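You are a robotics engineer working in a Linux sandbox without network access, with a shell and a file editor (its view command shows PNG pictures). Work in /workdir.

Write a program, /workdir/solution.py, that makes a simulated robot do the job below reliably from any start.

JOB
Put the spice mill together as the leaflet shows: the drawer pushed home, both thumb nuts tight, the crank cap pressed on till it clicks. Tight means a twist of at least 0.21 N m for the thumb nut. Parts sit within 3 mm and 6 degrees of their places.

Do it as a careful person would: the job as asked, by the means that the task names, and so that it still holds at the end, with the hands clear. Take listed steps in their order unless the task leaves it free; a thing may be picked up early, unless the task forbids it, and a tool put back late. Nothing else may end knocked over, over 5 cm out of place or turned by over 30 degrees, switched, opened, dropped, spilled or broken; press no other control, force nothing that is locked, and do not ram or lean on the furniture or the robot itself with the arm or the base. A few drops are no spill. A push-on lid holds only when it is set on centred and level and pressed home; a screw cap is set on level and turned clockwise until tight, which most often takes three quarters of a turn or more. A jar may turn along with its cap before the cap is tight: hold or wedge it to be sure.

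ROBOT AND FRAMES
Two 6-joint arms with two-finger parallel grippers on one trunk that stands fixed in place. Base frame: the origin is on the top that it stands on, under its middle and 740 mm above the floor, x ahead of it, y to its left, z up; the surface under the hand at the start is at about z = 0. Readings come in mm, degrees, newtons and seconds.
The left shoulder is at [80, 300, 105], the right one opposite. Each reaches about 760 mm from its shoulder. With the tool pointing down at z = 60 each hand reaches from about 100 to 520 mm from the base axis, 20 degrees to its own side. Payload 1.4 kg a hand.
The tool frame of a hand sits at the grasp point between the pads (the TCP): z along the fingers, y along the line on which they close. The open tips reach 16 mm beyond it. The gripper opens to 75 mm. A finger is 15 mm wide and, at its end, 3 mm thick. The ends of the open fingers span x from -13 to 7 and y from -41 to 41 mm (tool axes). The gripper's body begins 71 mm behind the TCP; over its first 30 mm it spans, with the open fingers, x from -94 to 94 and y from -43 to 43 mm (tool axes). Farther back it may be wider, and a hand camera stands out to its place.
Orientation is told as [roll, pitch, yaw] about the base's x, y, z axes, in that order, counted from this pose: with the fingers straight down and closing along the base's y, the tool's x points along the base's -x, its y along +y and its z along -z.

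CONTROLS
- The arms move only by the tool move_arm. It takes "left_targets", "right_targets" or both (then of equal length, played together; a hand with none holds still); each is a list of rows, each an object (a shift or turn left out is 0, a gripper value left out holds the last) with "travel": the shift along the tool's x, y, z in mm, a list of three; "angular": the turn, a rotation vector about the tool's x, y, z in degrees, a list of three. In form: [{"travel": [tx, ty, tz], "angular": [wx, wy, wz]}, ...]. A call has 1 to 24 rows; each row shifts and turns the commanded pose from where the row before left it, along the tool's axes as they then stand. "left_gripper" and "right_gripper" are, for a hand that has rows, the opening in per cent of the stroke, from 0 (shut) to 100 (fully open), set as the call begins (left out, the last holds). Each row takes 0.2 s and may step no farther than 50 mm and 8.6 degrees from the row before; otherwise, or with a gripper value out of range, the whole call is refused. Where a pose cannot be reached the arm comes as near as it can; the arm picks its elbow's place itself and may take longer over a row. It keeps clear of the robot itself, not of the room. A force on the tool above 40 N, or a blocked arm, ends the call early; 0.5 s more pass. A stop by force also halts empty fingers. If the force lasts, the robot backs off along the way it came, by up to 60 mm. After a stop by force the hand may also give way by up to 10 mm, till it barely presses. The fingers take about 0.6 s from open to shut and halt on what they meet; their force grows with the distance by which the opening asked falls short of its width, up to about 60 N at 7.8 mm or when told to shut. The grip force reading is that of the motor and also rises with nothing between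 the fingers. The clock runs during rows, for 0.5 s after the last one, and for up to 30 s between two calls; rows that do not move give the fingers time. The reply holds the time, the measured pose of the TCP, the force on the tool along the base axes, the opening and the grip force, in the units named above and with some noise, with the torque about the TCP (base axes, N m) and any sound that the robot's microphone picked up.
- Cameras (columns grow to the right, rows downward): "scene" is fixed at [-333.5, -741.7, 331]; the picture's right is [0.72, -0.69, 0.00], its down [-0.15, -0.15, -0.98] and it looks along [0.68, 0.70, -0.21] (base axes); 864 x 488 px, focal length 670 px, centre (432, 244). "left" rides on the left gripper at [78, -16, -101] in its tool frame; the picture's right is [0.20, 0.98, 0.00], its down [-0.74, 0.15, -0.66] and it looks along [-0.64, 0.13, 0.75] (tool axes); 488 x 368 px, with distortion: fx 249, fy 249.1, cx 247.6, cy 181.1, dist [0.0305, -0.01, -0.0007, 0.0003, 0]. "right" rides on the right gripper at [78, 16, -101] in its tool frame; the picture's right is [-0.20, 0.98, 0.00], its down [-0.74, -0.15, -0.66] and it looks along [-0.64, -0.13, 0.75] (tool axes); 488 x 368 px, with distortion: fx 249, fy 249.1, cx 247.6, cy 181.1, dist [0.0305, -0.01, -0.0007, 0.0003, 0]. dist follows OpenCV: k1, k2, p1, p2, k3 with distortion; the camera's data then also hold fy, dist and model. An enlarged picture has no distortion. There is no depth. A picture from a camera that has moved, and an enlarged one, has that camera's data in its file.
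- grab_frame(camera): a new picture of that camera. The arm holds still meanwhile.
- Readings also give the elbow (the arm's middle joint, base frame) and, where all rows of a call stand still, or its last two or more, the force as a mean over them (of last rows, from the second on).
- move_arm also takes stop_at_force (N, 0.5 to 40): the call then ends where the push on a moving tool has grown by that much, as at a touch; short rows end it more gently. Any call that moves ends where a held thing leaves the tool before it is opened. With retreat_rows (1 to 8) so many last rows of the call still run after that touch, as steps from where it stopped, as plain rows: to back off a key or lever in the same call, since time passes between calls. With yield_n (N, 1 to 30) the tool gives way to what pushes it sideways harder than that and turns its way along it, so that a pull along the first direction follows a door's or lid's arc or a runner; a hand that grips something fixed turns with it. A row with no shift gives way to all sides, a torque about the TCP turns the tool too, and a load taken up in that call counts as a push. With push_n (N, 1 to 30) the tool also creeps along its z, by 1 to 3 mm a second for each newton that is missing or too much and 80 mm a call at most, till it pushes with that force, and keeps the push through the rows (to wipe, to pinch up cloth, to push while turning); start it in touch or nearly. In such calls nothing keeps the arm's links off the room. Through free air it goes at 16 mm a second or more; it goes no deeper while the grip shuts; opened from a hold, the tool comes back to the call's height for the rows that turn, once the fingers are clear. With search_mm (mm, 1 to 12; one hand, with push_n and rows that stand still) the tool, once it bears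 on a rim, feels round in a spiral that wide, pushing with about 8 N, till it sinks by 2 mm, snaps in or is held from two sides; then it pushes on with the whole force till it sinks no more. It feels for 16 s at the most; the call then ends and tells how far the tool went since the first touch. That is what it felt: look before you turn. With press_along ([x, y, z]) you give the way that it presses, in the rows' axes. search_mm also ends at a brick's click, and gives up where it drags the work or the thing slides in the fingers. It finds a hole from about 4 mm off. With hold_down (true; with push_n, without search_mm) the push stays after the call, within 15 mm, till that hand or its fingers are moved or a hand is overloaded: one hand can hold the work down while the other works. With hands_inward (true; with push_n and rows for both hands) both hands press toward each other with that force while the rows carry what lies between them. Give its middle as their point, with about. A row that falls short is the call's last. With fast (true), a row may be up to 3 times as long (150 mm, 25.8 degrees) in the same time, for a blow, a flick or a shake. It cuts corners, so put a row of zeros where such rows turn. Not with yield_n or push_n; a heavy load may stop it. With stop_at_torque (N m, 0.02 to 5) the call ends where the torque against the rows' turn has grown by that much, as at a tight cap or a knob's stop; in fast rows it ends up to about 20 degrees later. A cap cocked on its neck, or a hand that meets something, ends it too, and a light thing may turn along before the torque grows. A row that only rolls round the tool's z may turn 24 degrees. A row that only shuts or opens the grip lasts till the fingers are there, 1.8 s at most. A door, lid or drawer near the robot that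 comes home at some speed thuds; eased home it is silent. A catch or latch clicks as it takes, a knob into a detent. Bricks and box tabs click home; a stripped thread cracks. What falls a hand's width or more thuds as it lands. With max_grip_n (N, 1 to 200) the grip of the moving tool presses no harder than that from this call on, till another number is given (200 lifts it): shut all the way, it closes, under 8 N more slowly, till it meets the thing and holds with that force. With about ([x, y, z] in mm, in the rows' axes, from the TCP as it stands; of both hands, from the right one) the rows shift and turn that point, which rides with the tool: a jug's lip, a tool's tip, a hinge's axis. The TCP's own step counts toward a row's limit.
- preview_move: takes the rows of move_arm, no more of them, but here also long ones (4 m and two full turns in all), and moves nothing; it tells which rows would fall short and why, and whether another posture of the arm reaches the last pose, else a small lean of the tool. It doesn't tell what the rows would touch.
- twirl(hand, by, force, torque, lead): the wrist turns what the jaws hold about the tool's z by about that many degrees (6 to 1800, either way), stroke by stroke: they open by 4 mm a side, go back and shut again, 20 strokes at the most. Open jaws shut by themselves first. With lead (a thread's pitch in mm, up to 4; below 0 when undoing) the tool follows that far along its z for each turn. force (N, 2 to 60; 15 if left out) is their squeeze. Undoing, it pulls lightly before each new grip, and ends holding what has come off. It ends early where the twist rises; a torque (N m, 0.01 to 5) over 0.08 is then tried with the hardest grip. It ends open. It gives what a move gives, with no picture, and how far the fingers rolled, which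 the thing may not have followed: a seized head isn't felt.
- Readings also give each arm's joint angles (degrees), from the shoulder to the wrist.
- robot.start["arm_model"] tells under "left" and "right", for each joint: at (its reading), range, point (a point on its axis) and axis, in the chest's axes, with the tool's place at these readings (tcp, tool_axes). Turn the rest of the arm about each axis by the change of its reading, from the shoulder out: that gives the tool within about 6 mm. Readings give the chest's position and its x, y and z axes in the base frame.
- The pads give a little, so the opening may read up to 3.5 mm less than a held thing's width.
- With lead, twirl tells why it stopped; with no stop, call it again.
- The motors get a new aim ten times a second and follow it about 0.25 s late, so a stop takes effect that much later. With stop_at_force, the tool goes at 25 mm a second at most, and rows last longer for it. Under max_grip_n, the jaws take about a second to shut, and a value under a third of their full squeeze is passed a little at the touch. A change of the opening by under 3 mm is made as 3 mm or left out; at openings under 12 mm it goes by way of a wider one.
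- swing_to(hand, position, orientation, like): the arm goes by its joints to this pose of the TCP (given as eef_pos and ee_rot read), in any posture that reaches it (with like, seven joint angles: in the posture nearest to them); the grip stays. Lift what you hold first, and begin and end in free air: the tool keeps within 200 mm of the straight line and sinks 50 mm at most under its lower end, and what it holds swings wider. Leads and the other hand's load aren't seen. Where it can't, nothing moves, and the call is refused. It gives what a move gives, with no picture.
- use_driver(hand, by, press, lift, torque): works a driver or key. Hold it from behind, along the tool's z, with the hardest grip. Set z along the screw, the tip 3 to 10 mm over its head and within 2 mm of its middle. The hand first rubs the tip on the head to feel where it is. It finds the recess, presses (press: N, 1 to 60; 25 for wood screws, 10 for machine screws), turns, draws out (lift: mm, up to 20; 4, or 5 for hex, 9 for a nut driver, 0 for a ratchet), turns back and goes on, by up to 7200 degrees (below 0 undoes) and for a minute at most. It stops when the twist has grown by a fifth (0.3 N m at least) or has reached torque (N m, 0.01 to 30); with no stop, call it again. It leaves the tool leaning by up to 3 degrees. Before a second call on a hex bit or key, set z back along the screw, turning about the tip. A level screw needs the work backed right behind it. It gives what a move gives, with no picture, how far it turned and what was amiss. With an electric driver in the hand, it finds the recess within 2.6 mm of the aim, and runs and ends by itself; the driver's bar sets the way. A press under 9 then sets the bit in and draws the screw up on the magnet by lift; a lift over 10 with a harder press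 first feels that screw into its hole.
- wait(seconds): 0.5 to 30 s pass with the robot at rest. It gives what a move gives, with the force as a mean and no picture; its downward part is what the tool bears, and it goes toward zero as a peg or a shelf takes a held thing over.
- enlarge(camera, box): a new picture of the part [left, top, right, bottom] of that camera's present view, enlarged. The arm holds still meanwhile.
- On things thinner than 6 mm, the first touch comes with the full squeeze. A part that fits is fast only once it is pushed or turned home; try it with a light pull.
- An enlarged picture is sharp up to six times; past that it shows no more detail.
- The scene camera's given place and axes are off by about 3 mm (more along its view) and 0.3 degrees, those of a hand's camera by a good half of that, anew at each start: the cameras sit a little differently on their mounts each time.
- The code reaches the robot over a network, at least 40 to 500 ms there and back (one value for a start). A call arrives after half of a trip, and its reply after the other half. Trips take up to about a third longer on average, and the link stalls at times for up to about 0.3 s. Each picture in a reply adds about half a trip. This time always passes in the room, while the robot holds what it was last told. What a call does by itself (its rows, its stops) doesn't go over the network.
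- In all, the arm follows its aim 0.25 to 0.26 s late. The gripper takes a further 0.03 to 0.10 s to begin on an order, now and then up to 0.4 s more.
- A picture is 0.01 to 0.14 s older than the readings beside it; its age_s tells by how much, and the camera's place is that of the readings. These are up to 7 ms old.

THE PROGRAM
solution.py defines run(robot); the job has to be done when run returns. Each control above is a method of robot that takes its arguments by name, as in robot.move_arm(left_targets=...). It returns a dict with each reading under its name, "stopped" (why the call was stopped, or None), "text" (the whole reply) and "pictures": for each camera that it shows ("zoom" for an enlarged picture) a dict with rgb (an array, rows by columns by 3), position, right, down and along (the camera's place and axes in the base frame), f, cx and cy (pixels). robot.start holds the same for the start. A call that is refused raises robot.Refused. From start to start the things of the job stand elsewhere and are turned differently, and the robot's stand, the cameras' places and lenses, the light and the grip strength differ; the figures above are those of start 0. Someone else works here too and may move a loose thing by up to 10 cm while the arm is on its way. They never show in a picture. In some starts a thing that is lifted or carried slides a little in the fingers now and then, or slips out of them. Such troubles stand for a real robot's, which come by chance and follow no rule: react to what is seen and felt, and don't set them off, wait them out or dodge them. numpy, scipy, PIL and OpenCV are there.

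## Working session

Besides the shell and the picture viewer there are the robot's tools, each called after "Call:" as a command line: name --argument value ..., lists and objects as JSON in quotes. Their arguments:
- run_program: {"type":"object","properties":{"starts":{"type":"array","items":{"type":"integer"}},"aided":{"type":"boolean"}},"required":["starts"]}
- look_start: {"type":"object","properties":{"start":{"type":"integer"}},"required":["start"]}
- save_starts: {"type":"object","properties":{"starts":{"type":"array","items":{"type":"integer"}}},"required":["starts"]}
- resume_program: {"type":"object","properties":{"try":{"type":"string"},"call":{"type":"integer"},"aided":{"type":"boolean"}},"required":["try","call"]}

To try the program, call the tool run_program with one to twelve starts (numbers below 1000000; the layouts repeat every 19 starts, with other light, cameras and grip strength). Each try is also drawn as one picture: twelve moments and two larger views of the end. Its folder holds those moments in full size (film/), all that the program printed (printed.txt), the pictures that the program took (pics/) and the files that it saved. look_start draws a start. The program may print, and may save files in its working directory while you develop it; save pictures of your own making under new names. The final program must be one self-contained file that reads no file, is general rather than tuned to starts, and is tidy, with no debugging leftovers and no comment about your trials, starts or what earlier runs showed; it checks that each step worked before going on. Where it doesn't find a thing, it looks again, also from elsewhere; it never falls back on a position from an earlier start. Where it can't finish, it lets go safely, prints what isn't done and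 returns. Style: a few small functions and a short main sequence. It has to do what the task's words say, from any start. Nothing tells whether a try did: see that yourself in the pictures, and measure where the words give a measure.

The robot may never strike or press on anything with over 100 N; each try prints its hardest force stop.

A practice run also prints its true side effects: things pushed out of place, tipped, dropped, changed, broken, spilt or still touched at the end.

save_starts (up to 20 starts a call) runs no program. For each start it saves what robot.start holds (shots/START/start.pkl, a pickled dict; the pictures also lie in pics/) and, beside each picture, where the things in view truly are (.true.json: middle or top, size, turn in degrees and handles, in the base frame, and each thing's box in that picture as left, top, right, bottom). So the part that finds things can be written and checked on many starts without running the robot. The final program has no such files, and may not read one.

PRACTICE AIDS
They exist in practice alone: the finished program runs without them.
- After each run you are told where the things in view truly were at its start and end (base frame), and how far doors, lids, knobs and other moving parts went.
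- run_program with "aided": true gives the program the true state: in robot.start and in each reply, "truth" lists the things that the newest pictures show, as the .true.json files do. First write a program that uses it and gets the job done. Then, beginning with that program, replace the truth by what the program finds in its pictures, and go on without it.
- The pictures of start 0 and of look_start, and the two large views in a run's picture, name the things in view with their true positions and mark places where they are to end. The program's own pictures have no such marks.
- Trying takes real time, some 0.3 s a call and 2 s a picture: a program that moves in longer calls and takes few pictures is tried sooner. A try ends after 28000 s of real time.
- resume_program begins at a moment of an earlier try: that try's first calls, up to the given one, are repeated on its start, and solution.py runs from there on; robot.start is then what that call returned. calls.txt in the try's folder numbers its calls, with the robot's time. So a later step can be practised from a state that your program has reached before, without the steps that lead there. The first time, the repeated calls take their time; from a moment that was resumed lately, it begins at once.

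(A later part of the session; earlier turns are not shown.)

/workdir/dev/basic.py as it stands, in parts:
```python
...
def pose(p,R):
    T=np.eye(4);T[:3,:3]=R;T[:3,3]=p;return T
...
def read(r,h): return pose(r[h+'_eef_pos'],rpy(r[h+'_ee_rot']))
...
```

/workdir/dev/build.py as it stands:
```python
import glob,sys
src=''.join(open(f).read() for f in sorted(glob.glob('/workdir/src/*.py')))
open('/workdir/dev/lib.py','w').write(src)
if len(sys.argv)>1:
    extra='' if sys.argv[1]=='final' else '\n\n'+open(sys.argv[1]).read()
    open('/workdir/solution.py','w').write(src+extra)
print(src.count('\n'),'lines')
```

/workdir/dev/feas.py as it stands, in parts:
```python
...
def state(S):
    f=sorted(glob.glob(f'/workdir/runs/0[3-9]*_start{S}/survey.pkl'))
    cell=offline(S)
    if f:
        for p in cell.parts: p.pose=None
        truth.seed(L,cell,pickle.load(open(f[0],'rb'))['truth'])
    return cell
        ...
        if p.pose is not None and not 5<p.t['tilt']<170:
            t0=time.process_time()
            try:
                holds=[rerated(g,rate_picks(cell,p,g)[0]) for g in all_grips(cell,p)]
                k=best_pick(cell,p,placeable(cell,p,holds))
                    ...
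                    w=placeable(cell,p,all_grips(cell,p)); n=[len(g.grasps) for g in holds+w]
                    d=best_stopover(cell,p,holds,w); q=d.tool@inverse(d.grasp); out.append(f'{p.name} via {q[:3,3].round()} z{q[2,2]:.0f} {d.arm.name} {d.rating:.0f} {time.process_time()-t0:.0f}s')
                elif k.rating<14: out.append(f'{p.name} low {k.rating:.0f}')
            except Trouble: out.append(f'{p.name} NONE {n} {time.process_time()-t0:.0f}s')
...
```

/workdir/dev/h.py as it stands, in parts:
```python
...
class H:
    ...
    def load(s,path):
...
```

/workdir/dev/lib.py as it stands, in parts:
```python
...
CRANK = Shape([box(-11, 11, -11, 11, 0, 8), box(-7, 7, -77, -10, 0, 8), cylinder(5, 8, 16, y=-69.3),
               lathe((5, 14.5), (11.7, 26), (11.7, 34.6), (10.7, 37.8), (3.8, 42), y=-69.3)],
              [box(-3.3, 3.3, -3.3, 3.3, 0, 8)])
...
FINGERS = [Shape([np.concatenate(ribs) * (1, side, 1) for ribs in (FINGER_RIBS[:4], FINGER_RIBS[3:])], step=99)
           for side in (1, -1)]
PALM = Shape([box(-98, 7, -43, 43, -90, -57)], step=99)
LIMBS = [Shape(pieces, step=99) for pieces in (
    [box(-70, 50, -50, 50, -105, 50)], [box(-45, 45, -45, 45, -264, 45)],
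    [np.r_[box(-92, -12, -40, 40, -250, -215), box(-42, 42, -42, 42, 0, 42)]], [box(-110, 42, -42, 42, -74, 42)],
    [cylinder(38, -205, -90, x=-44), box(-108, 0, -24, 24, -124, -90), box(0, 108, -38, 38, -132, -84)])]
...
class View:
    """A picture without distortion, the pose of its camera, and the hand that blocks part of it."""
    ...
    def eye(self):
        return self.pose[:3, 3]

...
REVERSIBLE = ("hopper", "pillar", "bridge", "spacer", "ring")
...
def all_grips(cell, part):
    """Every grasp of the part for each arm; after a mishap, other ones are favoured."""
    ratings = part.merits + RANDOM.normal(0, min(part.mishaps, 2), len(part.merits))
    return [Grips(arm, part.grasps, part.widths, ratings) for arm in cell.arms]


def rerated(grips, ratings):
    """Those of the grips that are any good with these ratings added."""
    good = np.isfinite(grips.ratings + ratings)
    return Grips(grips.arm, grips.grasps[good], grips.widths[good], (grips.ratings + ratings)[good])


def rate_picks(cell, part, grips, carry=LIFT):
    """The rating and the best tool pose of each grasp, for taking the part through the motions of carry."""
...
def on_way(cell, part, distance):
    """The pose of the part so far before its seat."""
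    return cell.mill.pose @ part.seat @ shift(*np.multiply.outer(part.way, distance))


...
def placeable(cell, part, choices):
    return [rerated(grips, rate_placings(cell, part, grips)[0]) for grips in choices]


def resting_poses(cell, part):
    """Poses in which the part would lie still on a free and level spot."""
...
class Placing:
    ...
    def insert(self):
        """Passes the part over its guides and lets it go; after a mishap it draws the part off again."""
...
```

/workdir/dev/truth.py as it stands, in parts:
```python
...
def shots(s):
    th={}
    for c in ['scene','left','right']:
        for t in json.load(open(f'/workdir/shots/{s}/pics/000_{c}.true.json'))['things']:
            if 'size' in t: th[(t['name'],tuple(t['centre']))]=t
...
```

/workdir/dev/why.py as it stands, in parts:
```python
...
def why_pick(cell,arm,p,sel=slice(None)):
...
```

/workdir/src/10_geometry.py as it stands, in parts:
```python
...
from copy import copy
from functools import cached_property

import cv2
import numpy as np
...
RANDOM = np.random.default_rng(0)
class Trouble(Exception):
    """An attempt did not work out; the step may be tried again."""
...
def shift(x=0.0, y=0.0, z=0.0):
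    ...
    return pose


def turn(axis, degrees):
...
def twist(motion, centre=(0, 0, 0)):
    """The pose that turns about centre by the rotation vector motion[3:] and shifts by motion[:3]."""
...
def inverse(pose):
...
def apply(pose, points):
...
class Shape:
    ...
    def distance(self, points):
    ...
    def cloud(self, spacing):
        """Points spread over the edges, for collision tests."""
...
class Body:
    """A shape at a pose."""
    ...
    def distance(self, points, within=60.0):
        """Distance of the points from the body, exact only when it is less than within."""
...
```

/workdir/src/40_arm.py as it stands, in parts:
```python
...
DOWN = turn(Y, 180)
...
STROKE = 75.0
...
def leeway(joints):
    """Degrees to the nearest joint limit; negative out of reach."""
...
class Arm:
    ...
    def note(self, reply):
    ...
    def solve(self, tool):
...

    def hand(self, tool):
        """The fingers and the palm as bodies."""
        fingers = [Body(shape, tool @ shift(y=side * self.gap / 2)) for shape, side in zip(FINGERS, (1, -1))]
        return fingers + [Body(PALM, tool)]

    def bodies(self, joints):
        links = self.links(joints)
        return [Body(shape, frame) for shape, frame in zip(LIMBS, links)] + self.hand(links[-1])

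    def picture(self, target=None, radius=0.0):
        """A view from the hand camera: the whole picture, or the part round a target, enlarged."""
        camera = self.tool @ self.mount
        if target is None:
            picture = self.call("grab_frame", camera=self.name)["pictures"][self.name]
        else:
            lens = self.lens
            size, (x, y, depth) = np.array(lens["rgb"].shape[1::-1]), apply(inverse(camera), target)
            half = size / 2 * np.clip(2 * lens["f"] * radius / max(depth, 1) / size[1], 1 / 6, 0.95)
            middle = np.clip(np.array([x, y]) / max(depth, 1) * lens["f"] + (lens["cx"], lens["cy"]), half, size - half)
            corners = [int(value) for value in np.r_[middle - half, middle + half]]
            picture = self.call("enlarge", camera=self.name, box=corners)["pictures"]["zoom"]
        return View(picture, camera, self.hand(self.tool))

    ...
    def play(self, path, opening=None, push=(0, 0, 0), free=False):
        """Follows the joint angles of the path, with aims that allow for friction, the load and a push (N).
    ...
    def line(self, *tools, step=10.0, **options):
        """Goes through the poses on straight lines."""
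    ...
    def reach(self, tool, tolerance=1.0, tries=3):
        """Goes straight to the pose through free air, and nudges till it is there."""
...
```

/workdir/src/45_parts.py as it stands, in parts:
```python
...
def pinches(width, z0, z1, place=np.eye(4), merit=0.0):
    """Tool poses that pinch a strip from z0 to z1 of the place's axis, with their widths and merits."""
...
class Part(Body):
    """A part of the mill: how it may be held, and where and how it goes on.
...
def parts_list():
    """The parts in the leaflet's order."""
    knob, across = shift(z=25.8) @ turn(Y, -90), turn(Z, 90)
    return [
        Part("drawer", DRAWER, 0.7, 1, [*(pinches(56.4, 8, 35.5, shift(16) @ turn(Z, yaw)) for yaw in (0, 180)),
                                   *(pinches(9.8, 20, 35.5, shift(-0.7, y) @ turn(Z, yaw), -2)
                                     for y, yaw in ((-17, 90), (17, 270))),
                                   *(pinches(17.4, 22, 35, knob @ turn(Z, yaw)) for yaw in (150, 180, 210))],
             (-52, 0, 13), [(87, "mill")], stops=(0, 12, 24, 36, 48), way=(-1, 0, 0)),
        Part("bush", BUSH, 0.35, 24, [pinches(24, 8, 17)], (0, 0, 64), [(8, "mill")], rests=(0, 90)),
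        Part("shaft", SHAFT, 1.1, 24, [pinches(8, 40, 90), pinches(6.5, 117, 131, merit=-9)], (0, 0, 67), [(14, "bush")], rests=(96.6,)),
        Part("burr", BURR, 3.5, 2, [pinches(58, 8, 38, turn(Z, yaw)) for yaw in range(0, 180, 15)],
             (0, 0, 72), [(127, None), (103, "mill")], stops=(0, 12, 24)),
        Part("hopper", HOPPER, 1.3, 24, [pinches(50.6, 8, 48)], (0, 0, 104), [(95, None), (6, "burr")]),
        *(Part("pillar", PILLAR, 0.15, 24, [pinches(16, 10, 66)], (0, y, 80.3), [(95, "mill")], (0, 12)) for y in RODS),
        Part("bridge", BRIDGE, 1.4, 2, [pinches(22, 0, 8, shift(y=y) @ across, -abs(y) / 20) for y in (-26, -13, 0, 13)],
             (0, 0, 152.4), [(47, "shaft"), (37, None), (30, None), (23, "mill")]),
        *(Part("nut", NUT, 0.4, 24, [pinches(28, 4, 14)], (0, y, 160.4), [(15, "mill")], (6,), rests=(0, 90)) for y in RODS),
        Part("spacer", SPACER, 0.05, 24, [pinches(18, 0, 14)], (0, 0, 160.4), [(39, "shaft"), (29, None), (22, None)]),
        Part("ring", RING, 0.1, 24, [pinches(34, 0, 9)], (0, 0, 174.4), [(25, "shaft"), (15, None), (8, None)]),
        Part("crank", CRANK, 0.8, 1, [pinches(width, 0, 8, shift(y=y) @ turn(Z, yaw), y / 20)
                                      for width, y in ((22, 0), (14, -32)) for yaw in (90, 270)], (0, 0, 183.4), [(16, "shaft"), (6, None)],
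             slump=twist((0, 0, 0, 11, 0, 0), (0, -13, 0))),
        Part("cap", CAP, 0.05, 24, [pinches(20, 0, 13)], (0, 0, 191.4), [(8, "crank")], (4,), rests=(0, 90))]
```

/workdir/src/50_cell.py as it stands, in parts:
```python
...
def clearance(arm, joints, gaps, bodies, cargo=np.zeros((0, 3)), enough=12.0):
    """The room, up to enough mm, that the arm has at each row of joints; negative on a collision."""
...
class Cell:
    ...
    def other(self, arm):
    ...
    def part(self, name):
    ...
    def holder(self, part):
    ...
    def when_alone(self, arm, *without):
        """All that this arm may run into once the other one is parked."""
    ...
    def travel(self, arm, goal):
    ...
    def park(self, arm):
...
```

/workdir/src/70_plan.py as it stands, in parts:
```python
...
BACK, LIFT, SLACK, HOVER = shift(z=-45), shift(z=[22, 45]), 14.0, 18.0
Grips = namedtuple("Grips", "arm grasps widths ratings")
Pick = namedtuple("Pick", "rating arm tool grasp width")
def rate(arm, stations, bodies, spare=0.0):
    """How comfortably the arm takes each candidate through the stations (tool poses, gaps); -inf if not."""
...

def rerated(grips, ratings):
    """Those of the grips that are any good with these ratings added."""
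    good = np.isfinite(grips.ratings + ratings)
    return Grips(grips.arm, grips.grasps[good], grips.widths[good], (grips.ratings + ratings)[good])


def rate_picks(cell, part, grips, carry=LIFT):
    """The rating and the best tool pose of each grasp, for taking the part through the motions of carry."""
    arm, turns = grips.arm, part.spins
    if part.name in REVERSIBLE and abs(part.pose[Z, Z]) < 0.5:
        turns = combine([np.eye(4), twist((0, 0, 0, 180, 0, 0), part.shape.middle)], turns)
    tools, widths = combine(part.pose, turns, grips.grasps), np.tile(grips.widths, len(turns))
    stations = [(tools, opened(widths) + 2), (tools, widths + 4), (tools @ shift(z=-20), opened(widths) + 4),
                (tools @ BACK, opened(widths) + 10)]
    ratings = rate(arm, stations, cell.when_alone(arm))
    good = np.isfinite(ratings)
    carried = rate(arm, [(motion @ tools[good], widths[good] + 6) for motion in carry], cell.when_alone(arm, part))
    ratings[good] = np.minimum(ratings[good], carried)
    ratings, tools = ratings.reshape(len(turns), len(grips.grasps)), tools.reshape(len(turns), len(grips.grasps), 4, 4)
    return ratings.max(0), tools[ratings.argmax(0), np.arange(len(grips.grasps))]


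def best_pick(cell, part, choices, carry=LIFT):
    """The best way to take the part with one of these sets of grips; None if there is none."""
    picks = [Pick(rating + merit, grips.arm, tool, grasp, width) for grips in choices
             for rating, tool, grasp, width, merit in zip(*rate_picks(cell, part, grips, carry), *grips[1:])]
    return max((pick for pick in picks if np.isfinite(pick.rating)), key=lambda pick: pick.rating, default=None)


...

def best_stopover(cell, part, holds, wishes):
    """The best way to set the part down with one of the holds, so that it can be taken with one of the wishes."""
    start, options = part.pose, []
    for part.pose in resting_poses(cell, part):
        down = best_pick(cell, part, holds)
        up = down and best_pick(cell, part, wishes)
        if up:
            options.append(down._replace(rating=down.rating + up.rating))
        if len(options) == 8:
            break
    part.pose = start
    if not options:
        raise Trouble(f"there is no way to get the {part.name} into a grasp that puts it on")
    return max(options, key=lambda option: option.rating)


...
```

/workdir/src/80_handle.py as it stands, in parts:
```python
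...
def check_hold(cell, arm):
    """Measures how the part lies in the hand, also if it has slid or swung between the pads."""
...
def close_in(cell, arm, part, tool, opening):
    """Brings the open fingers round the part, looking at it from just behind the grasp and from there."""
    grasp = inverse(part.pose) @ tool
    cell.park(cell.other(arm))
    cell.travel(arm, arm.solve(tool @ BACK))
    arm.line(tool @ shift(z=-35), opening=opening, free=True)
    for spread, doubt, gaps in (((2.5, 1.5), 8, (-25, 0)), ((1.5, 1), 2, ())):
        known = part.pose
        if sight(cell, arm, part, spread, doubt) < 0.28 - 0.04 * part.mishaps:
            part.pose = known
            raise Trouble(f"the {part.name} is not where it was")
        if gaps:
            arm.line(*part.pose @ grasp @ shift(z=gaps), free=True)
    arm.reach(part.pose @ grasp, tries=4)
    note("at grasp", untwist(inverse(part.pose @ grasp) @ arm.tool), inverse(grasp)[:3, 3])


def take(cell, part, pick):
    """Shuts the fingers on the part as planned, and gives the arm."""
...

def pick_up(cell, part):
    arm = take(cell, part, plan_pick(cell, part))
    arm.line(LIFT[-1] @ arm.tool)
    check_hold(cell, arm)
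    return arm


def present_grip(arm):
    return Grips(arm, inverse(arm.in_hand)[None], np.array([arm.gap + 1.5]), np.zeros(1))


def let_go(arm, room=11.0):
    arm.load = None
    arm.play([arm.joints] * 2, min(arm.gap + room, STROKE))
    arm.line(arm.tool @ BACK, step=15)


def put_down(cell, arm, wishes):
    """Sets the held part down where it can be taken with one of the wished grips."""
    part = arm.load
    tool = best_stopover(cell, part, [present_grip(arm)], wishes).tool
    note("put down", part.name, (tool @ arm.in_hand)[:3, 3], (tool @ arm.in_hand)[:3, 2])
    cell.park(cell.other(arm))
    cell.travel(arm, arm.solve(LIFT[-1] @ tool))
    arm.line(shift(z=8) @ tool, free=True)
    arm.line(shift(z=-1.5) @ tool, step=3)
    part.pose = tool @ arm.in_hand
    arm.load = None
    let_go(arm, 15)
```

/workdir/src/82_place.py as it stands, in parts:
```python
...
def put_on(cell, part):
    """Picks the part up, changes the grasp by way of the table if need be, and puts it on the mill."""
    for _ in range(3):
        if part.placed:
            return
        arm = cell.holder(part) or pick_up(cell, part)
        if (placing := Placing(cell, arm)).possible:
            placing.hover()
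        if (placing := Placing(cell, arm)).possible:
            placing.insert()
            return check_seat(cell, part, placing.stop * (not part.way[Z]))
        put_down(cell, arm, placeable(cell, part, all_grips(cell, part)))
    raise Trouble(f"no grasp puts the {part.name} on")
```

```bash
cd /workdir; python3 dev/build.py; cd dev; cat > /tmp/w1.py <<'E'
import sys; sys.path.insert(0,'/workdir/dev')
from feas import *
def upto(S,name):
    cell=state(S)
    for p in cell.parts:
        if p.name==name: return cell,p
        p.pose=on_way(cell,p,0); p.placed=True
def desc(g):
    G=g.grasps; 
    return sorted(set((int(round(G[k][1,3]/13))*13 if 0 else 0,*np.round(G[k][:3,2],1).tolist(),round(G[k][2,0],1)) for k in range(len(G))))
if __name__=='__main__':
  for S,name in ((8,'bridge'),(8,'crank'),(11,'nut')):
    cell,p=upto(S,name)
    print(S,name,p.pose[:3,3].round(),p.pose[:3,2])
    for g in placeable(cell,p,all_grips(cell,p)): print(' wish',g.arm.name,len(g.grasps),desc(g))
    for g in all_grips(cell,p):
        g=rerated(g,rate_picks(cell,p,g)[0]); print(' hold',g.arm.name,len(g.grasps),desc(g))
    R=list(resting_poses(cell,p)); print(len(R),[r[:3,3].round().astype(int).tolist() for r in R[:30]])
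E
python3 /tmp/w1.py
```

```text
1839 lines
8 bridge [ 273. -460.   20.] [0. 0. 1.]
 wish left 44 [(0, 0.0, 0.9, -0.5, np.float64(-0.9)), (0, 0.0, 0.9, -0.4, np.float64(-0.9)), (0, 0.0, 1.0, -0.3, np.float64(-1.0)), (0, 0.0, 1.0, -0.2, np.float64(-1.0)), (0, 0.0, 1.0, -0.1, np.float64(-1.0)), (0, 0.0, 1.0, 0.2, np.float64(-1.0))]
 wish right 0 []
 hold left 0 []
 hold right 350 [(0, 0.0, 0.0, -1.0, np.float64(-0.0)), (0, 0.0, 0.1, -1.0, np.float64(-0.1)), (0, 0.0, 0.1, -1.0, np.float64(0.1)), (0, 0.0, 0.2, -1.0, np.float64(-0.2)), (0, 0.0, 0.2, -1.0, np.float64(0.2)), (0, 0.0, 0.3, -1.0, np.float64(-0.3)), (0, 0.0, 0.3, -1.0, np.float64(0.3)), (0, 0.0, 0.4, -0.9, np.float64(-0.4)), (0, 0.0, 0.4, -0.9, np.float64(0.4)), (0, 0.0, 0.5, -0.9, np.float64(-0.5)), (0, 0.0, 0.5, -0.9, np.float64(0.5)), (0, 0.0, 0.6, -0.8, np.float64(-0.6)), (0, 0.0, 0.6, -0.8, np.float64(0.6)), (0, 0.0, 0.7, -0.7, np.float64(-0.7)), (0, 0.0, 0.8, -0.6, np.float64(-0.8))]
178 [[194, 301, 0], [433, 303, 0], [236, 349, 0], [316, 374, 0], [212, 319, 0], [252, 361, 0], [242, 424, 0], [304, 436, 0], [437, -38, 0], [431, 449, 0], [415, 462, 0], [229, 454, 0], [398, 407, 0], [197, 210, 0], [207, 328, 0], [401, 58, 12], [297, 305, 0], [344, 334, 0], [296, 394, 0], [193, -130, 0], [205, -114, 0], [317, 457, 0], [419, 300, 0], [439, 409, 0], [293, 394, 0], [444, 86, 12], [340, 98, 12], [236, -107, 0], [389, 399, 0], [238, 444, 0]]
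8 crank [ 408. -415.   20.] [0. 0. 1.]
 wish left 29 [(0, -0.0, -1.0, -0.3, np.float64(-1.0)), (0, -0.0, -1.0, -0.2, np.float64(-1.0)), (0, -0.0, -1.0, -0.1, np.float64(-1.0)), (0, -0.0, -0.9, -0.5, np.float64(-0.9)), (0, -0.0, -0.9, -0.4, np.float64(-0.9))]
 wish right 0 []
 hold left 0 []
 hold right 188 [(0, -0.0, -0.7, -0.7, np.float64(-0.7)), (0, -0.0, -0.6, -0.8, np.float64(-0.6)), (0, -0.0, -0.5, -0.9, np.float64(-0.5)), (0, -0.0, -0.4, -0.9, np.float64(-0.4)), (0, -0.0, -0.4, -0.9, np.float64(0.4)), (0, -0.0, -0.3, -1.0, np.float64(-0.3)), (0, -0.0, -0.3, -1.0, np.float64(0.3)), (0, -0.0, -0.2, -1.0, np.float64(-0.2)), (0, -0.0, -0.2, -1.0, np.float64(0.2)), (0, -0.0, -0.1, -1.0, np.float64(-0.1)), (0, -0.0, -0.1, -1.0, np.float64(0.1)), (0, 0.0, 0.0, -1.0, np.float64(-0.0)), (0, 0.0, 0.1, -1.0, np.float64(-0.1)), (0, 0.0, 0.1, -1.0, np.float64(0.1)), (0, 0.0, 0.2, -1.0, np.float64(-0.2)), (0, 0.0, 0.2, -1.0, np.float64(0.2)), (0, 0.0, 0.3, -1.0, np.float64(-0.3)), (0, 0.0, 0.3, -1.0, np.float64(0.3)), (0, 0.0, 0.4, -0.9, np.float64(0.4))]
208 [[213, 331, 0], [433, 338, 0], [245, 315, 0], [473, 158, 12], [330, 406, 0], [246, 327, 0], [240, 394, 0], [216, 401, 0], [304, 401, 0], [302, 150, 12], [472, -37, 0], [428, 484, 0], [424, 496, 0], [251, 481, 0], [364, 403, 0], [194, 245, 0], [193, 360, 0], [367, 50, 12], [322, 281, 0], [317, 356, 0], [286, 427, 0], [176, -99, 0], [191, -146, 0], [352, 463, 0], [449, 283, 0], [474, 408, 0], [306, 361, 0], [413, 71, 12], [348, 132, 12], [223, -75, 0]]
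11 nut [ 307. -121.   12.] [0. 0. 1.]
 wish left 174 [(0, 0.3, 0.0, -1.0, np.float64(-0.3)), (0, 0.4, 0.0, -0.9, np.float64(-0.4)), (0, 0.5, 0.0, -0.9, np.float64(-0.5)), (0, 0.5, 0.0, -0.9, np.float64(0.5)), (0, 0.6, 0.0, -0.8, np.float64(-0.6)), (0, 0.6, 0.0, -0.8, np.float64(0.6)), (0, 0.7, 0.0, -0.7, np.float64(-0.7)), (0, 0.7, 0.0, -0.7, np.float64(0.7)), (0, 0.8, 0.0, -0.6, np.float64(-0.8)), (0, 0.8, 0.0, -0.6, np.float64(0.8)), (0, 0.9, 0.0, -0.5, np.float64(-0.9)), (0, 0.9, 0.0, -0.5, np.float64(0.9)), (0, 0.9, 0.0, -0.4, np.float64(-0.9)), (0, 0.9, 0.0, -0.4, np.float64(0.9)), (0, 1.0, 0.0, -0.3, np.float64(-1.0)), (0, 1.0, 0.0, -0.3, np.float64(1.0)), (0, 1.0, 0.0, -0.2, np.float64(-1.0)), (0, 1.0, 0.0, -0.2, np.float64(1.0)), (0, 1.0, 0.0, -0.1, np.float64(-1.0)), (0, 1.0, 0.0, 0.0, np.float64(-1.0)), (0, 1.0, 0.0, 0.1, np.float64(-1.0))]
 wish right 90 [(0, 0.6, 0.0, -0.8, np.float64(-0.6)), (0, 0.7, 0.0, -0.7, np.float64(-0.7)), (0, 0.8, 0.0, -0.6, np.float64(-0.8)), (0, 0.9, 0.0, -0.5, np.float64(-0.9)), (0, 0.9, 0.0, -0.4, np.float64(-0.9)), (0, 1.0, 0.0, -0.3, np.float64(-1.0)), (0, 1.0, 0.0, -0.3, np.float64(1.0)), (0, 1.0, 0.0, -0.2, np.float64(-1.0)), (0, 1.0, 0.0, -0.2, np.float64(1.0)), (0, 1.0, 0.0, -0.1, np.float64(-1.0)), (0, 1.0, 0.0, 0.0, np.float64(-1.0)), (0, 1.0, 0.0, 0.1, np.float64(-1.0))]
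 hold left 80 [(0, 0.0, 0.0, -1.0, np.float64(-0.0)), (0, 0.1, 0.0, -1.0, np.float64(0.1)), (0, 0.2, 0.0, -1.0, np.float64(-0.2)), (0, 0.2, 0.0, -1.0, np.float64(0.2)), (0, 0.3, 0.0, -1.0, np.float64(-0.3)), (0, 0.3, 0.0, -1.0, np.float64(0.3)), (0, 0.4, 0.0, -0.9, np.float64(-0.4)), (0, 0.4, 0.0, -0.9, np.float64(0.4)), (0, 0.5, 0.0, -0.9, np.float64(-0.5)), (0, 0.5, 0.0, -0.9, np.float64(0.5)), (0, 0.6, 0.0, -0.8, np.float64(-0.6)), (0, 0.6, 0.0, -0.8, np.float64(0.6)), (0, 0.7, 0.0, -0.7, np.float64(-0.7)), (0, 0.8, 0.0, -0.6, np.float64(-0.8))]
 hold right 109 [(0, 0.0, 0.0, -1.0, np.float64(-0.0)), (0, 0.1, 0.0, -1.0, np.float64(-0.1)), (0, 0.1, 0.0, -1.0, np.float64(0.1)), (0, 0.2, 0.0, -1.0, np.float64(-0.2)), (0, 0.2, 0.0, -1.0, np.float64(0.2)), (0, 0.3, 0.0, -1.0, np.float64(-0.3)), (0, 0.3, 0.0, -1.0, np.float64(0.3)), (0, 0.4, 0.0, -0.9, np.float64(-0.4)), (0, 0.4, 0.0, -0.9, np.float64(0.4)), (0, 0.5, 0.0, -0.9, np.float64(-0.5)), (0, 0.5, 0.0, -0.9, np.float64(0.5)), (0, 0.6, 0.0, -0.8, np.float64(-0.6)), (0, 0.6, 0.0, -0.8, np.float64(0.6)), (0, 0.7, 0.0, -0.7, np.float64(-0.7)), (0, 0.7, 0.0, -0.7, np.float64(0.7)), (0, 0.8, 0.0, -0.6, np.float64(-0.8))]
258 [[356, -221, 12], [188, 304, 14], [426, 303, 26], [413, -448, 0], [268, -74, 0], [227, 169, 14], [449, 184, 14], [316, 374, 12], [345, -156, 12], [246, 359, 26], [295, -289, 12], [344, -187, 26], [211, 127, 14], [304, 436, 12], [431, 449, 12], [398, 407, 12], [324, -52, 14], [201, 223, 0], [190, 210, 14], [201, 325, 14], [280, -67, 0], [336, -238, 26], [272, 85, 14], [340, 329, 26], [296, 394, 12], [401, -75, 14], [193, -130, 0], [362, -210, 26], [212, -117, 14], [419, 300, 12]]
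```

```bash
cd /workdir/dev; cat > /tmp/w2.py <<'E'
import sys; sys.path.insert(0,'/tmp')
from w1 import *
for S,name in ((9,'spacer'),(18,'spacer')):
    cell,p=upto(S,name)
    print(S,name,p.pose[:3,3].round(),p.pose[:3,2], p.t)
    print([(q.name,q.pose[:3,3].round()) for q in cell.parts if not q.placed and q.pose is not None], [b.pose[:3,3].round() for b in cell.boards if b.pose is not None])
    for a in cell.arms: why_pick(cell,a,p)
    for g in placeable(cell,p,all_grips(cell,p)): print(' wish',g.arm.name,len(g.grasps),desc(g))
    for g in all_grips(cell,p):
        g=rerated(g,rate_picks(cell,p,g)[0]); print(' hold',g.arm.name,len(g.grasps),desc(g))
E
python3 /tmp/w2.py | sed 's/np.float64//g'; cat truth.py; ls /workdir/runs/*/survey.pkl; ls truth_*.pkl
```

```text
9 spacer [ 512. -648.   14.] [-0.  0. -1.] {'name': 'white spacer', 'centre': [512.0, -648.0, 7.0], 'size': [18.0, 17.0, 14.0], 'yaw': -104.0, 'tilt': 180, 'foot_top_z': [0.0, 14.0]}
[('spacer', array([ 512., -648.,   14.])), ('ring', array([ 207., -639.,    0.])), ('crank', array([ 408., -415.,   20.])), ('cap', array([ 506., -545.,   12.]))] [array([377., 105.,   0.]), array([ 373., -490.,    0.])]
  left ik [0, 0, 0, 0] 0 of 11904
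     0 {} 0
     1 {} 0
     2 {} 0
     3 {} 0
  right ik [904, 904, 869, 787] 755 of 11904
     0 {'self': 637, 'PARTS_BOARD': 681, 'BACKDROP': 676} 58
     1 {} 58
     2 {} 58
     3 {} 58
 wish left 30 [(0, 0.8, 0.0, -0.6, (-0.8)), (0, 0.9, 0.0, -0.5, (-0.9)), (0, 0.9, 0.0, -0.4, (-0.9)), (0, 1.0, 0.0, -0.3, (-1.0)), (0, 1.0, 0.0, -0.2, (-1.0)), (0, 1.0, 0.0, -0.1, (-1.0)), (0, 1.0, 0.0, 0.0, (-1.0)), (0, 1.0, 0.0, 0.1, (-1.0))]
 wish right 63 [(0, 0.4, 0.0, -0.9, (-0.4)), (0, 0.5, 0.0, -0.9, (-0.5)), (0, 0.5, 0.0, -0.9, (0.5)), (0, 0.6, 0.0, -0.8, (-0.6)), (0, 0.6, 0.0, -0.8, (0.6)), (0, 0.7, 0.0, -0.7, (-0.7)), (0, 0.7, 0.0, -0.7, (0.7)), (0, 0.8, 0.0, -0.6, (-0.8)), (0, 0.9, 0.0, -0.5, (-0.9)), (0, 0.9, 0.0, -0.4, (-0.9)), (0, 1.0, 0.0, -0.3, (-1.0)), (0, 1.0, 0.0, -0.2, (-1.0)), (0, 1.0, 0.0, -0.1, (-1.0)), (0, 1.0, 0.0, 0.0, (-1.0))]
 hold left 0 []
 hold right 16 [(0, 0.5, 0.0, 0.9, (0.5)), (0, 0.6, 0.0, 0.8, (0.6)), (0, 0.7, 0.0, 0.7, (0.7))]
18 spacer [536. -68.  14.] [-0. -0. -1.] {'name': 'white spacer', 'centre': [536.0, -68.0, 7.0], 'size': [18.0, 17.0, 14.0], 'yaw': -88.0, 'tilt': 180, 'foot_top_z': [0.0, 14.0]}
[('spacer', array([536., -68.,  14.])), ('ring', array([ 170., -112.,    0.])), ('crank', array([ 408., -115.,   20.])), ('cap', array([ 335., -182.,   12.]))] [array([383., 416.,   0.]), array([ 373., -190.,    0.])]
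  left ik [698, 698, 679, 664] 614 of 11904
     0 {'self': 546, 'MILL': 566, 'PARTS_BOARD': 595, 'bridge': 548, 'nut': 550, 'crank': 554, 'BACKDROP': 614} 0
     1 {} 0
     2 {} 0
     3 {} 0
  right ik [1175, 1175, 1153, 1145] 1089 of 11904
     0 {'self': 861, 'MILL': 877, 'PARTS_BOARD': 959, 'bridge': 862, 'nut': 862, 'crank': 885, 'BACKDROP': 1089} 0
     1 {} 0
     2 {} 0
     3 {} 0
 wish left 62 [(0, 0.4, 0.0, -0.9, (-0.4)), (0, 0.5, 0.0, -0.9, (-0.5)), (0, 0.6, 0.0, -0.8, (-0.6)), (0, 0.6, 0.0, -0.8, (0.6)), (0, 0.7, 0.0, -0.7, (-0.7)), (0, 0.7, 0.0, -0.7, (0.7)), (0, 0.8, 0.0, -0.6, (-0.8)), (0, 0.9, 0.0, -0.5, (-0.9)), (0, 0.9, 0.0, -0.4, (-0.9)), (0, 1.0, 0.0, -0.3, (-1.0)), (0, 1.0, 0.0, -0.2, (-1.0)), (0, 1.0, 0.0, -0.1, (-1.0)), (0, 1.0, 0.0, 0.0, (-1.0)), (0, 1.0, 0.0, 0.1, (-1.0))]
 wish right 38 [(0, 0.7, 0.0, -0.7, (-0.7)), (0, 0.8, 0.0, -0.6, (-0.8)), (0, 0.9, 0.0, -0.5, (-0.9)), (0, 0.9, 0.0, -0.4, (-0.9)), (0, 1.0, 0.0, -0.3, (-1.0)), (0, 1.0, 0.0, -0.2, (-1.0)), (0, 1.0, 0.0, -0.1, (-1.0)), (0, 1.0, 0.0, 0.0, (-1.0)), (0, 1.0, 0.0, 0.1, (-1.0))]
 hold left 0 []
 hold right 0 []
import json,pickle,numpy as np
NAMES={'spice drawer':'drawer','brass bush':'bush','burr shaft':'shaft','ring burr':'burr','copper hopper':'hopper','black pillar':'pillar','bridge bar':'bridge','thumb nut':'nut','white spacer':'spacer','red grind ring':'ring','mill crank':'crank','red crank cap':'cap'}
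def shots(s):
    th={}
    for c in ['scene','left','right']:
        for t in json.load(open(f'/workdir/shots/{s}/pics/000_{c}.true.json'))['things']:
            if 'size' in t: th[(t['name'],tuple(t['centre']))]=t
    return list(th.values())
def pose_of(L,t,shape):
    n=NAMES.get(t['name']); yaw=t['yaw']+{'drawer':90,'burr':90,'bridge':90,'crank':90}.get(n,0)
    R=L.turn(L.Z,yaw)@L.turn(L.X,180 if t['tilt']>170 else 0)
    return L.shift(*t['centre'])@R@L.shift(*-shape.middle)
def seed(L,cell,truth,W=np.eye(4)):
    for t in truth:
        if 'board' in t['name']:
            cell.boards['parts' in t['name']].pose=W@L.shift(*t['centre'][:2])@L.turn(L.Z,t['yaw']+90)
        elif t['name'] in NAMES:
            free=[p for p in cell.parts if p.name==NAMES[t['name']] and p.pose is None]
            if free: free[0].pose=W@pose_of(L,t,free[0].shape); free[0].t=t
/workdir/runs/031_start0/survey.pkl
/workdir/runs/031_start1/survey.pkl
/workdir/runs/031_start2/survey.pkl
/workdir/runs/031_start3/survey.pkl
/workdir/runs/031_start4/survey.pkl
/workdir/runs/031_start5/survey.pkl
/workdir/runs/031_start6/survey.pkl
/workdir/runs/031_start7/survey.pkl
/workdir/runs/032_start11/survey.pkl
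/workdir/runs/032_start12/survey.pkl
/workdir/runs/032_start15/survey.pkl
/workdir/runs/032_start17/survey.pkl
/workdir/runs/032_start18/survey.pkl
/workdir/runs/032_start9/survey.pkl
truth_0.pkl
truth_3.pkl
truth_4.pkl
```

```bash
cd /workdir/dev; cat > /tmp/w3.py <<'E'
import sys; sys.path.insert(0,'/workdir/dev')
import truth,dbg,pickle,glob,json
import numpy as np
seen={}
for S in range(19):
    T=truth.shots(S)
    for f in glob.glob(f'/workdir/runs/0[3-9]*_start{S}/survey.pkl'): T+=list(pickle.load(open(f,'rb'))['truth'])
    m=np.array([*dbg.MILLXY[S][:2],0])
    for t in T:
        if t['name'] not in truth.NAMES and 'size' in t and 'board' not in t['name']:
            seen.setdefault(t['name'],{})[S]=((np.array(t['centre'])-m).round().astype(int).tolist(),t['size'],t['yaw'],t['tilt'])
for n,d in seen.items():
    print(n)
    for S in list(d)[:19:3]: print('   ',S,*d[S])
E
python3 /tmp/w3.py
```

```text
mill leaflet
    0 [254, 45, 133] [420.0, 193.0, 265.0] -88.0 0
    3 [246, -20, 133] [420.0, 193.0, 265.0] -91.0 0
    6 [256, 0, 133] [420.0, 193.0, 265.0] -90.0 0
    11 [256, 9, 133] [420.0, 193.0, 265.0] -89.0 0
    17 [260, -23, 133] [420.0, 193.0, 265.0] -90.0 0
mill body
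    0 [-16, 0, 87] [144.0, 157.0, 175.0] -90.0 0
    3 [-16, 0, 87] [144.0, 157.0, 175.0] -90.0 0
    6 [-16, 0, 87] [144.0, 157.0, 175.0] -90.0 0
    10 [-18, 0, 87] [144.0, 157.0, 175.0] -90.0 0
    14 [-16, 0, 87] [144.0, 157.0, 175.0] -90.0 0
    17 [-16, 0, 87] [144.0, 157.0, 175.0] -90.0 0
```

View /workdir/shots/18/pics/000_scene.png

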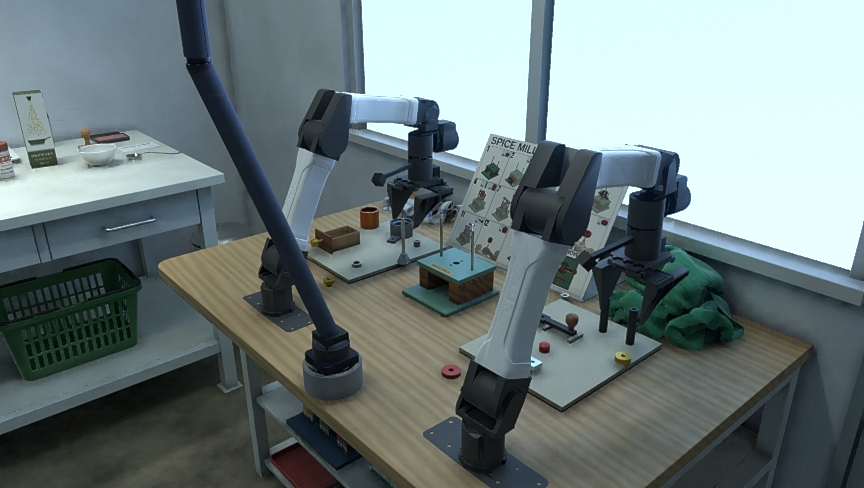

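```bash
cd /workdir; python3 - <<'E'
import re
def sub(f,a,b,n=1):
    s=open(f).read(); assert s.count(a)>=1,(f,a); assert n!=1 or s.count(a)==1,(f,a,s.count(a)); open(f,'w').write(s.replace(a,b))
sub('src/40_arm.py','''    def hand(self, tool):
        """The fingers and the palm as bodies."""
        fingers = [Body(shape, tool @ shift(y=side * self.gap / 2)) for shape, side in zip(FINGERS, (1, -1))]
        return fingers + [Body(PALM, tool)]

    def bodies(self, joints):
        links = self.links(joints)
        return [Body(shape, frame) for shape, frame in zip(LIMBS, links)] + self.hand(links[-1])
''','''    def bodies(self, joints, gap=None):
        """The limbs, the palm and the fingers as bodies."""
        *links, tool = self.links(joints)
        fingers = tool @ shift(y=np.array([0.5, -0.5]) * (gap or self.gap))
        return [Body(*piece) for piece in zip([*LIMBS, PALM, *FINGERS], [*links, tool, tool, *fingers])]
''')
sub('src/40_arm.py','View(picture, camera, self.hand(self.tool))','View(picture, camera, self.bodies(self.joints)[-3:])')
sub('src/70_plan.py','''def rate_picks(cell, part, grips, carry=LIFT):
    """The rating and the best tool pose of each grasp, for taking the part through the motions of carry."""
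    arm, turns = grips.arm, part.spins
    if part.name in REVERSIBLE and abs(part.pose[Z, Z]) < 0.5:''','''def rate_picks(cell, part, grips, carry=LIFT, giver=()):
    """The rating and the best tool pose of each grasp, for taking the part through the motions of carry.

    giver holds the bodies of the other arm if that is holding the part out.
    """
    arm, turns = grips.arm, part.spins
    if part.name in REVERSIBLE and not part.placed and part.pose[Z, Z] < 0.9:''')
sub('src/70_plan.py','''    ratings = rate(arm, stations, cell.when_alone(arm))
    good = np.isfinite(ratings)
    carried = rate(arm, [(motion @ tools[good], widths[good] + 6) for motion in carry], cell.when_alone(arm, part))
    ratings[good] = np.minimum(ratings[good], carried)
''','''    ratings = rate(arm, stations, [*giver, *cell.when_alone(arm)])
    good = np.isfinite(ratings)
    carried = rate(arm, [(motion @ tools[good], widths[good] + 6) for motion in carry], cell.when_alone(arm, part))
    ratings[good] = np.minimum(ratings[good], carried)
''')
sub('src/70_plan.py','def best_pick(cell, part, choices, carry=LIFT):','def best_pick(cell, part, choices, carry=LIFT, giver=()):')
sub('src/70_plan.py','zip(*rate_picks(cell, part, grips, carry), *grips[1:])','zip(*rate_picks(cell, part, grips, carry, giver), *grips[1:])')
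s=open('src/70_plan.py').read()
s=s[:s.index('def best_stopover')]+'''def stopovers(cell, part, holds, wishes):
    """Pairs of picks: one of the holds that sets the part down, and one of the wishes that takes it up again."""
    for part.pose in resting_poses(cell, part):
        give = best_pick(cell, part, holds)
        yield give, give and best_pick(cell, part, wishes)


def handovers(cell, part, holds, wishes):
    """Pairs of picks: one of the holds that offers the part in the air, and one of the other arm's wishes."""
    draws = RANDOM.uniform((220, -150, 180, 0, 20, 0), (420, 150, 340, 360, 120, 360), (4000, 6)).T
    for tool in shift(*draws[:3]) @ turn(Z, draws[3]) @ turn(Y, draws[4]) @ DOWN @ turn(Z, draws[5]):
        for (arm, grasps, widths, ratings), wished in product(holds, wishes):
            joints = arm.solve(tool)
            if arm is not wished.arm and len(grasps) and len(wished.grasps) and leeway(joints) > 8:
                k, bodies = RANDOM.integers(len(grasps)), cell.when_alone(arm, part)
                part.pose = tool @ inverse(grasps[k])
                if clearance(arm, joints[None], STROKE, bodies, apply(inverse(grasps[k]), part.shape.cloud(6)), 30)[0] > 25:
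                    yield (Pick(ratings[k], arm, tool, grasps[k], widths[k]),
                           best_pick(cell, part, [wished], [np.eye(4)], arm.bodies(joints, widths[k] + 4)))


def best_relay(cell, part, relays, holds, wishes):
    """The best of the first pairs of picks that the relays give; None if there are none."""
    start = part.pose
    pairs = list(islice((pair for pair in relays(cell, part, holds, wishes) if all(pair)), 12))
    part.pose = start
    return max(pairs, key=lambda pair: pair[0].rating + pair[1].rating, default=None)


def plan_pick(cell, part):
    """A pick that lets the part be put on, or else one from which a better grasp can be got."""
    holds = [rerated(grips, rate_picks(cell, part, grips)[0]) for grips in all_grips(cell, part)]
    if pick := best_pick(cell, part, placeable(cell, part, holds)):
        return pick
    wishes = placeable(cell, part, all_grips(cell, part))
    for relays in (stopovers, handovers):
        if pair := best_relay(cell, part, relays, holds, wishes):
            return best_pick(cell, part, [one_grip(pair[0].arm, pair[0].grasp, pair[0].width)])
    raise Trouble(f"there is no way to get the {part.name} into a grasp that puts it on")
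'''
s=s.replace('''def rerated(grips, ratings):''','''def one_grip(arm, grasp, width):
    return Grips(arm, grasp[None], np.array([width]), np.zeros(1))


def rerated(grips, ratings):''')
open('src/70_plan.py','w').write(s)
sub('src/10_geometry.py','from functools import cached_property\n','from functools import cached_property\nfrom itertools import islice, product\n')
sub('src/80_handle.py','''    cell.park(cell.other(arm))
    cell.travel(arm, arm.solve(tool @ BACK))''','''    if not cell.holder(part):
        cell.park(cell.other(arm))
    cell.travel(arm, arm.solve(tool @ BACK))''')
sub('src/80_handle.py','''def pick_up(cell, part):
''','''def pick_up(cell, part):
    intrusion = 6 - cell.backdrop.distance(apply(part.pose, part.shape.points)).min()
    cell.backdrop.pose = shift(max(intrusion, 0)) @ cell.backdrop.pose
''')
s=open('src/80_handle.py').read()
s=s[:s.index('def present_grip')]+'''def present_grip(arm):
    return one_grip(arm, inverse(arm.in_hand), arm.gap + 1.5)


def let_go(arm, room=11.0):
    arm.load = None
    arm.play([arm.joints] * 2, min(arm.gap + room, STROKE))
    arm.line(arm.tool @ BACK, step=15)


def put_down(cell, arm, wishes):
    """Sets the held part down where one of the wished grips can take it. Tells whether there was such a place."""
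    if pair := best_relay(cell, arm.load, stopovers, [present_grip(arm)], wishes):
        tool = pair[0].tool
        note("put down", arm.load.name, (tool @ arm.in_hand)[:3, 3], (tool @ arm.in_hand)[:3, 2])
        cell.park(cell.other(arm))
        cell.travel(arm, arm.solve(LIFT[-1] @ tool))
        arm.line(shift(z=8) @ tool, free=True)
        arm.line(shift(z=-1.5) @ tool, step=3)
        arm.load.pose = tool @ arm.in_hand
        let_go(arm, 15)
    return bool(pair)


def hand_over(cell, arm, wishes):
    """Passes the held part to the other hand, into one of the wished grips. Tells whether there was a way to."""
    if pair := best_relay(cell, arm.load, handovers, [present_grip(arm)], wishes):
        give, pick = pair
        note("hand over", arm.load.name, give.tool[:3, 3], give.tool[:3, 2], pick.rating)
        cell.park(pick.arm)
        cell.travel(arm, arm.solve(give.tool))
        arm.reach(give.tool)
        check_hold(cell, arm)
        take(cell, arm.load, pick._replace(tool=arm.load.pose @ inverse(give.tool @ inverse(give.grasp)) @ pick.tool))
        let_go(arm, 15)
        check_hold(cell, pick.arm)
    return bool(pair)


def change_grasp(cell, arm):
    """Gets the held part, by way of the table or the other hand, nearer to a grasp that puts it on."""
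    wishes = placeable(cell, arm.load, all_grips(cell, arm.load))
    if not (put_down(cell, arm, wishes) or hand_over(cell, arm, wishes) or put_down(cell, arm, [present_grip(arm)])):
        raise Trouble(f"there is no place to set the {arm.load.name} down")
'''
open('src/80_handle.py','w').write(s)
sub('src/82_place.py','''        put_down(cell, arm, placeable(cell, part, all_grips(cell, part)))
''','''        change_grasp(cell, arm)
''')
sub('src/82_place.py','changes the grasp by way of the table if need be','changes the grasp if need be')
sub('dev/feas.py','''                    d=best_stopover(cell,p,holds,w); q=d.tool@inverse(d.grasp); out.append(f'{p.name} via {q[:3,3].round()} z{q[2,2]:.0f} {d.arm.name} {d.rating:.0f} {time.process_time()-t0:.0f}s')
''','''                    pr=best_relay(cell,p,stopovers,holds,w) or best_relay(cell,p,handovers,holds,w)
                    if not pr: raise Trouble
                    d,u=pr; q=d.tool@inverse(d.grasp); out.append(f'{p.name} via {q[:3,3].round()} z{q[2,2]:.0f} {d.arm.name}>{u.arm.name} {d.rating:.0f} {u.rating:.0f} {time.process_time()-t0:.0f}s')
''')
sub('dev/feas.py','''            t0=time.process_time()
''','''            t0=time.process_time()
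            cell.backdrop.pose=shift(max(6-cell.backdrop.distance(apply(p.pose,p.shape.points)).min(),0))@cell.backdrop.pose
''')
E
python3 dev/build.py; cd dev; (timeout 560 python3 feas.py 8 9 10 13 18 > /tmp/f1.txt 2>&1 &) ; timeout 560 python3 feas.py 11 15 2 5; cat /tmp/f1.txt
```

```text
1884 lines
11 drawer via [201.  25.   0.] z1 left>right 20 21 23s | burr via [217. 124.   0.] z1 left>left 20 16 16s | nut via [343.   9. 281.] z-1 left>right 11 15 24s
15 nut via [234. -18. 190.] z-0 right>left 10 18 20s
2 drawer via [191.  28.  -0.] z1 left>right 20 21 23s
5 drawer via [201.  25.   0.] z1 left>right 20 21 28s | burr low 13
8 bush via [290. 213.  24.] z0 left>left 17 14 15s | bridge via [319. 128. 188.] z1 right>left 13 11 22s | crank NONE [0, 188, 29, 0] 24s
9 bridge via [278.  50. 177.] z1 right>left 12 13 23s | crank NONE [0, 189, 29, 0] 24s
```

```bash
cd /workdir; cat /tmp/f1.txt; python3 - <<'E'
def sub(f,a,b,n=1):
    s=open(f).read(); assert s.count(a)>=1,(f,a); assert n!=1 or s.count(a)==1,(f,a,s.count(a)); open(f,'w').write(s.replace(a,b))
s=open('src/45_parts.py').read()
i=s.index('        Part("crank"'); j=s.index('        Part("cap"')
s=s[:i]+'''        Part("crank", CRANK, 0.8, 1,
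             [*(pinches(width, 0, 8, shift(y=y) @ turn(Z, yaw), y / 20) for width, y in ((22, 0), (14, -32)) for yaw in (90, 270)),
              *(pinches(23.4, 26, 35, shift(y=-69.3) @ turn(Z, yaw), -7) for yaw in range(0, 360, 20))],
             (0, 0, 183.4), [(16, "shaft"), (6, None)], slump=twist((0, 0, 0, 11, 0, 0), (0, -13, 0))),
'''+s[j:]
open('src/45_parts.py','w').write(s)
E
python3 dev/build.py; cd dev; cat > /tmp/w2.py <<'E'
import sys; sys.path.insert(0,'/tmp')
from w1 import *
for S in (8,9,10,13,3,0,2,11):
    cell,p=upto(S,'crank')
    if p.pose is None: continue
    holds=[rerated(g,rate_picks(cell,p,g)[0]) for g in all_grips(cell,p)]
    k=best_pick(cell,p,placeable(cell,p,holds))
    print(S,k and (k.arm.name,round(k.rating),k.width,k.grasp[:3,3].round(),k.grasp[:3,2].round(1),k.grasp[:3,1].round(1)))
E
python3 /tmp/w2.py
```

```text
8 bush via [290. 213.  24.] z0 left>left 17 14 15s | bridge via [319. 128. 188.] z1 right>left 13 11 22s | crank NONE [0, 188, 29, 0] 24s
9 bridge via [278.  50. 177.] z1 right>left 12 13 23s | crank NONE [0, 189, 29, 0] 24s
10 burr via [ 236. -107.    0.] z1 left>right 19 17 59s | bridge via [394. -88. 310.] z0 right>left 13 12 20s | crank NONE [0, 220, 29, 0] 25s
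1885 lines
8 ('right', 17, np.float64(23.4), array([ -6., -67.,  32.]), array([ 0.8, -0.3, -0.6]), array([0.3, 0.9, 0. ]))
9 ('right', 17, np.float64(23.4), array([ -6., -67.,  32.]), array([ 0.8, -0.3, -0.6]), array([0.3, 0.9, 0. ]))
10 ('right', 17, np.float64(23.4), array([ -6., -67.,  32.]), array([ 0.8, -0.3, -0.6]), array([0.3, 0.9, 0. ]))
13 ('right', 17, np.float64(23.4), array([ -6., -67.,  32.]), array([ 0.8, -0.3, -0.6]), array([0.3, 0.9, 0. ]))
3 ('right', 18, np.float64(23.4), array([ -6., -69.,  32.]), array([ 0.8,  0. , -0.6]), array([0., 1., 0.]))
0 ('right', 21, np.float64(14.0), array([ -0., -38.,  12.]), array([ 0. ,  0.6, -0.8]), array([-1.,  0.,  0.]))
2 ('right', 17, np.float64(23.4), array([ -6., -71.,  32.]), array([ 0.8,  0.3, -0.6]), array([-0.3,  0.9,  0. ]))
11 ('right', 19, np.float64(22.0), array([-0., -8., 18.]), array([ 0. ,  0.7, -0.7]), array([-1.,  0.,  0.]))
```

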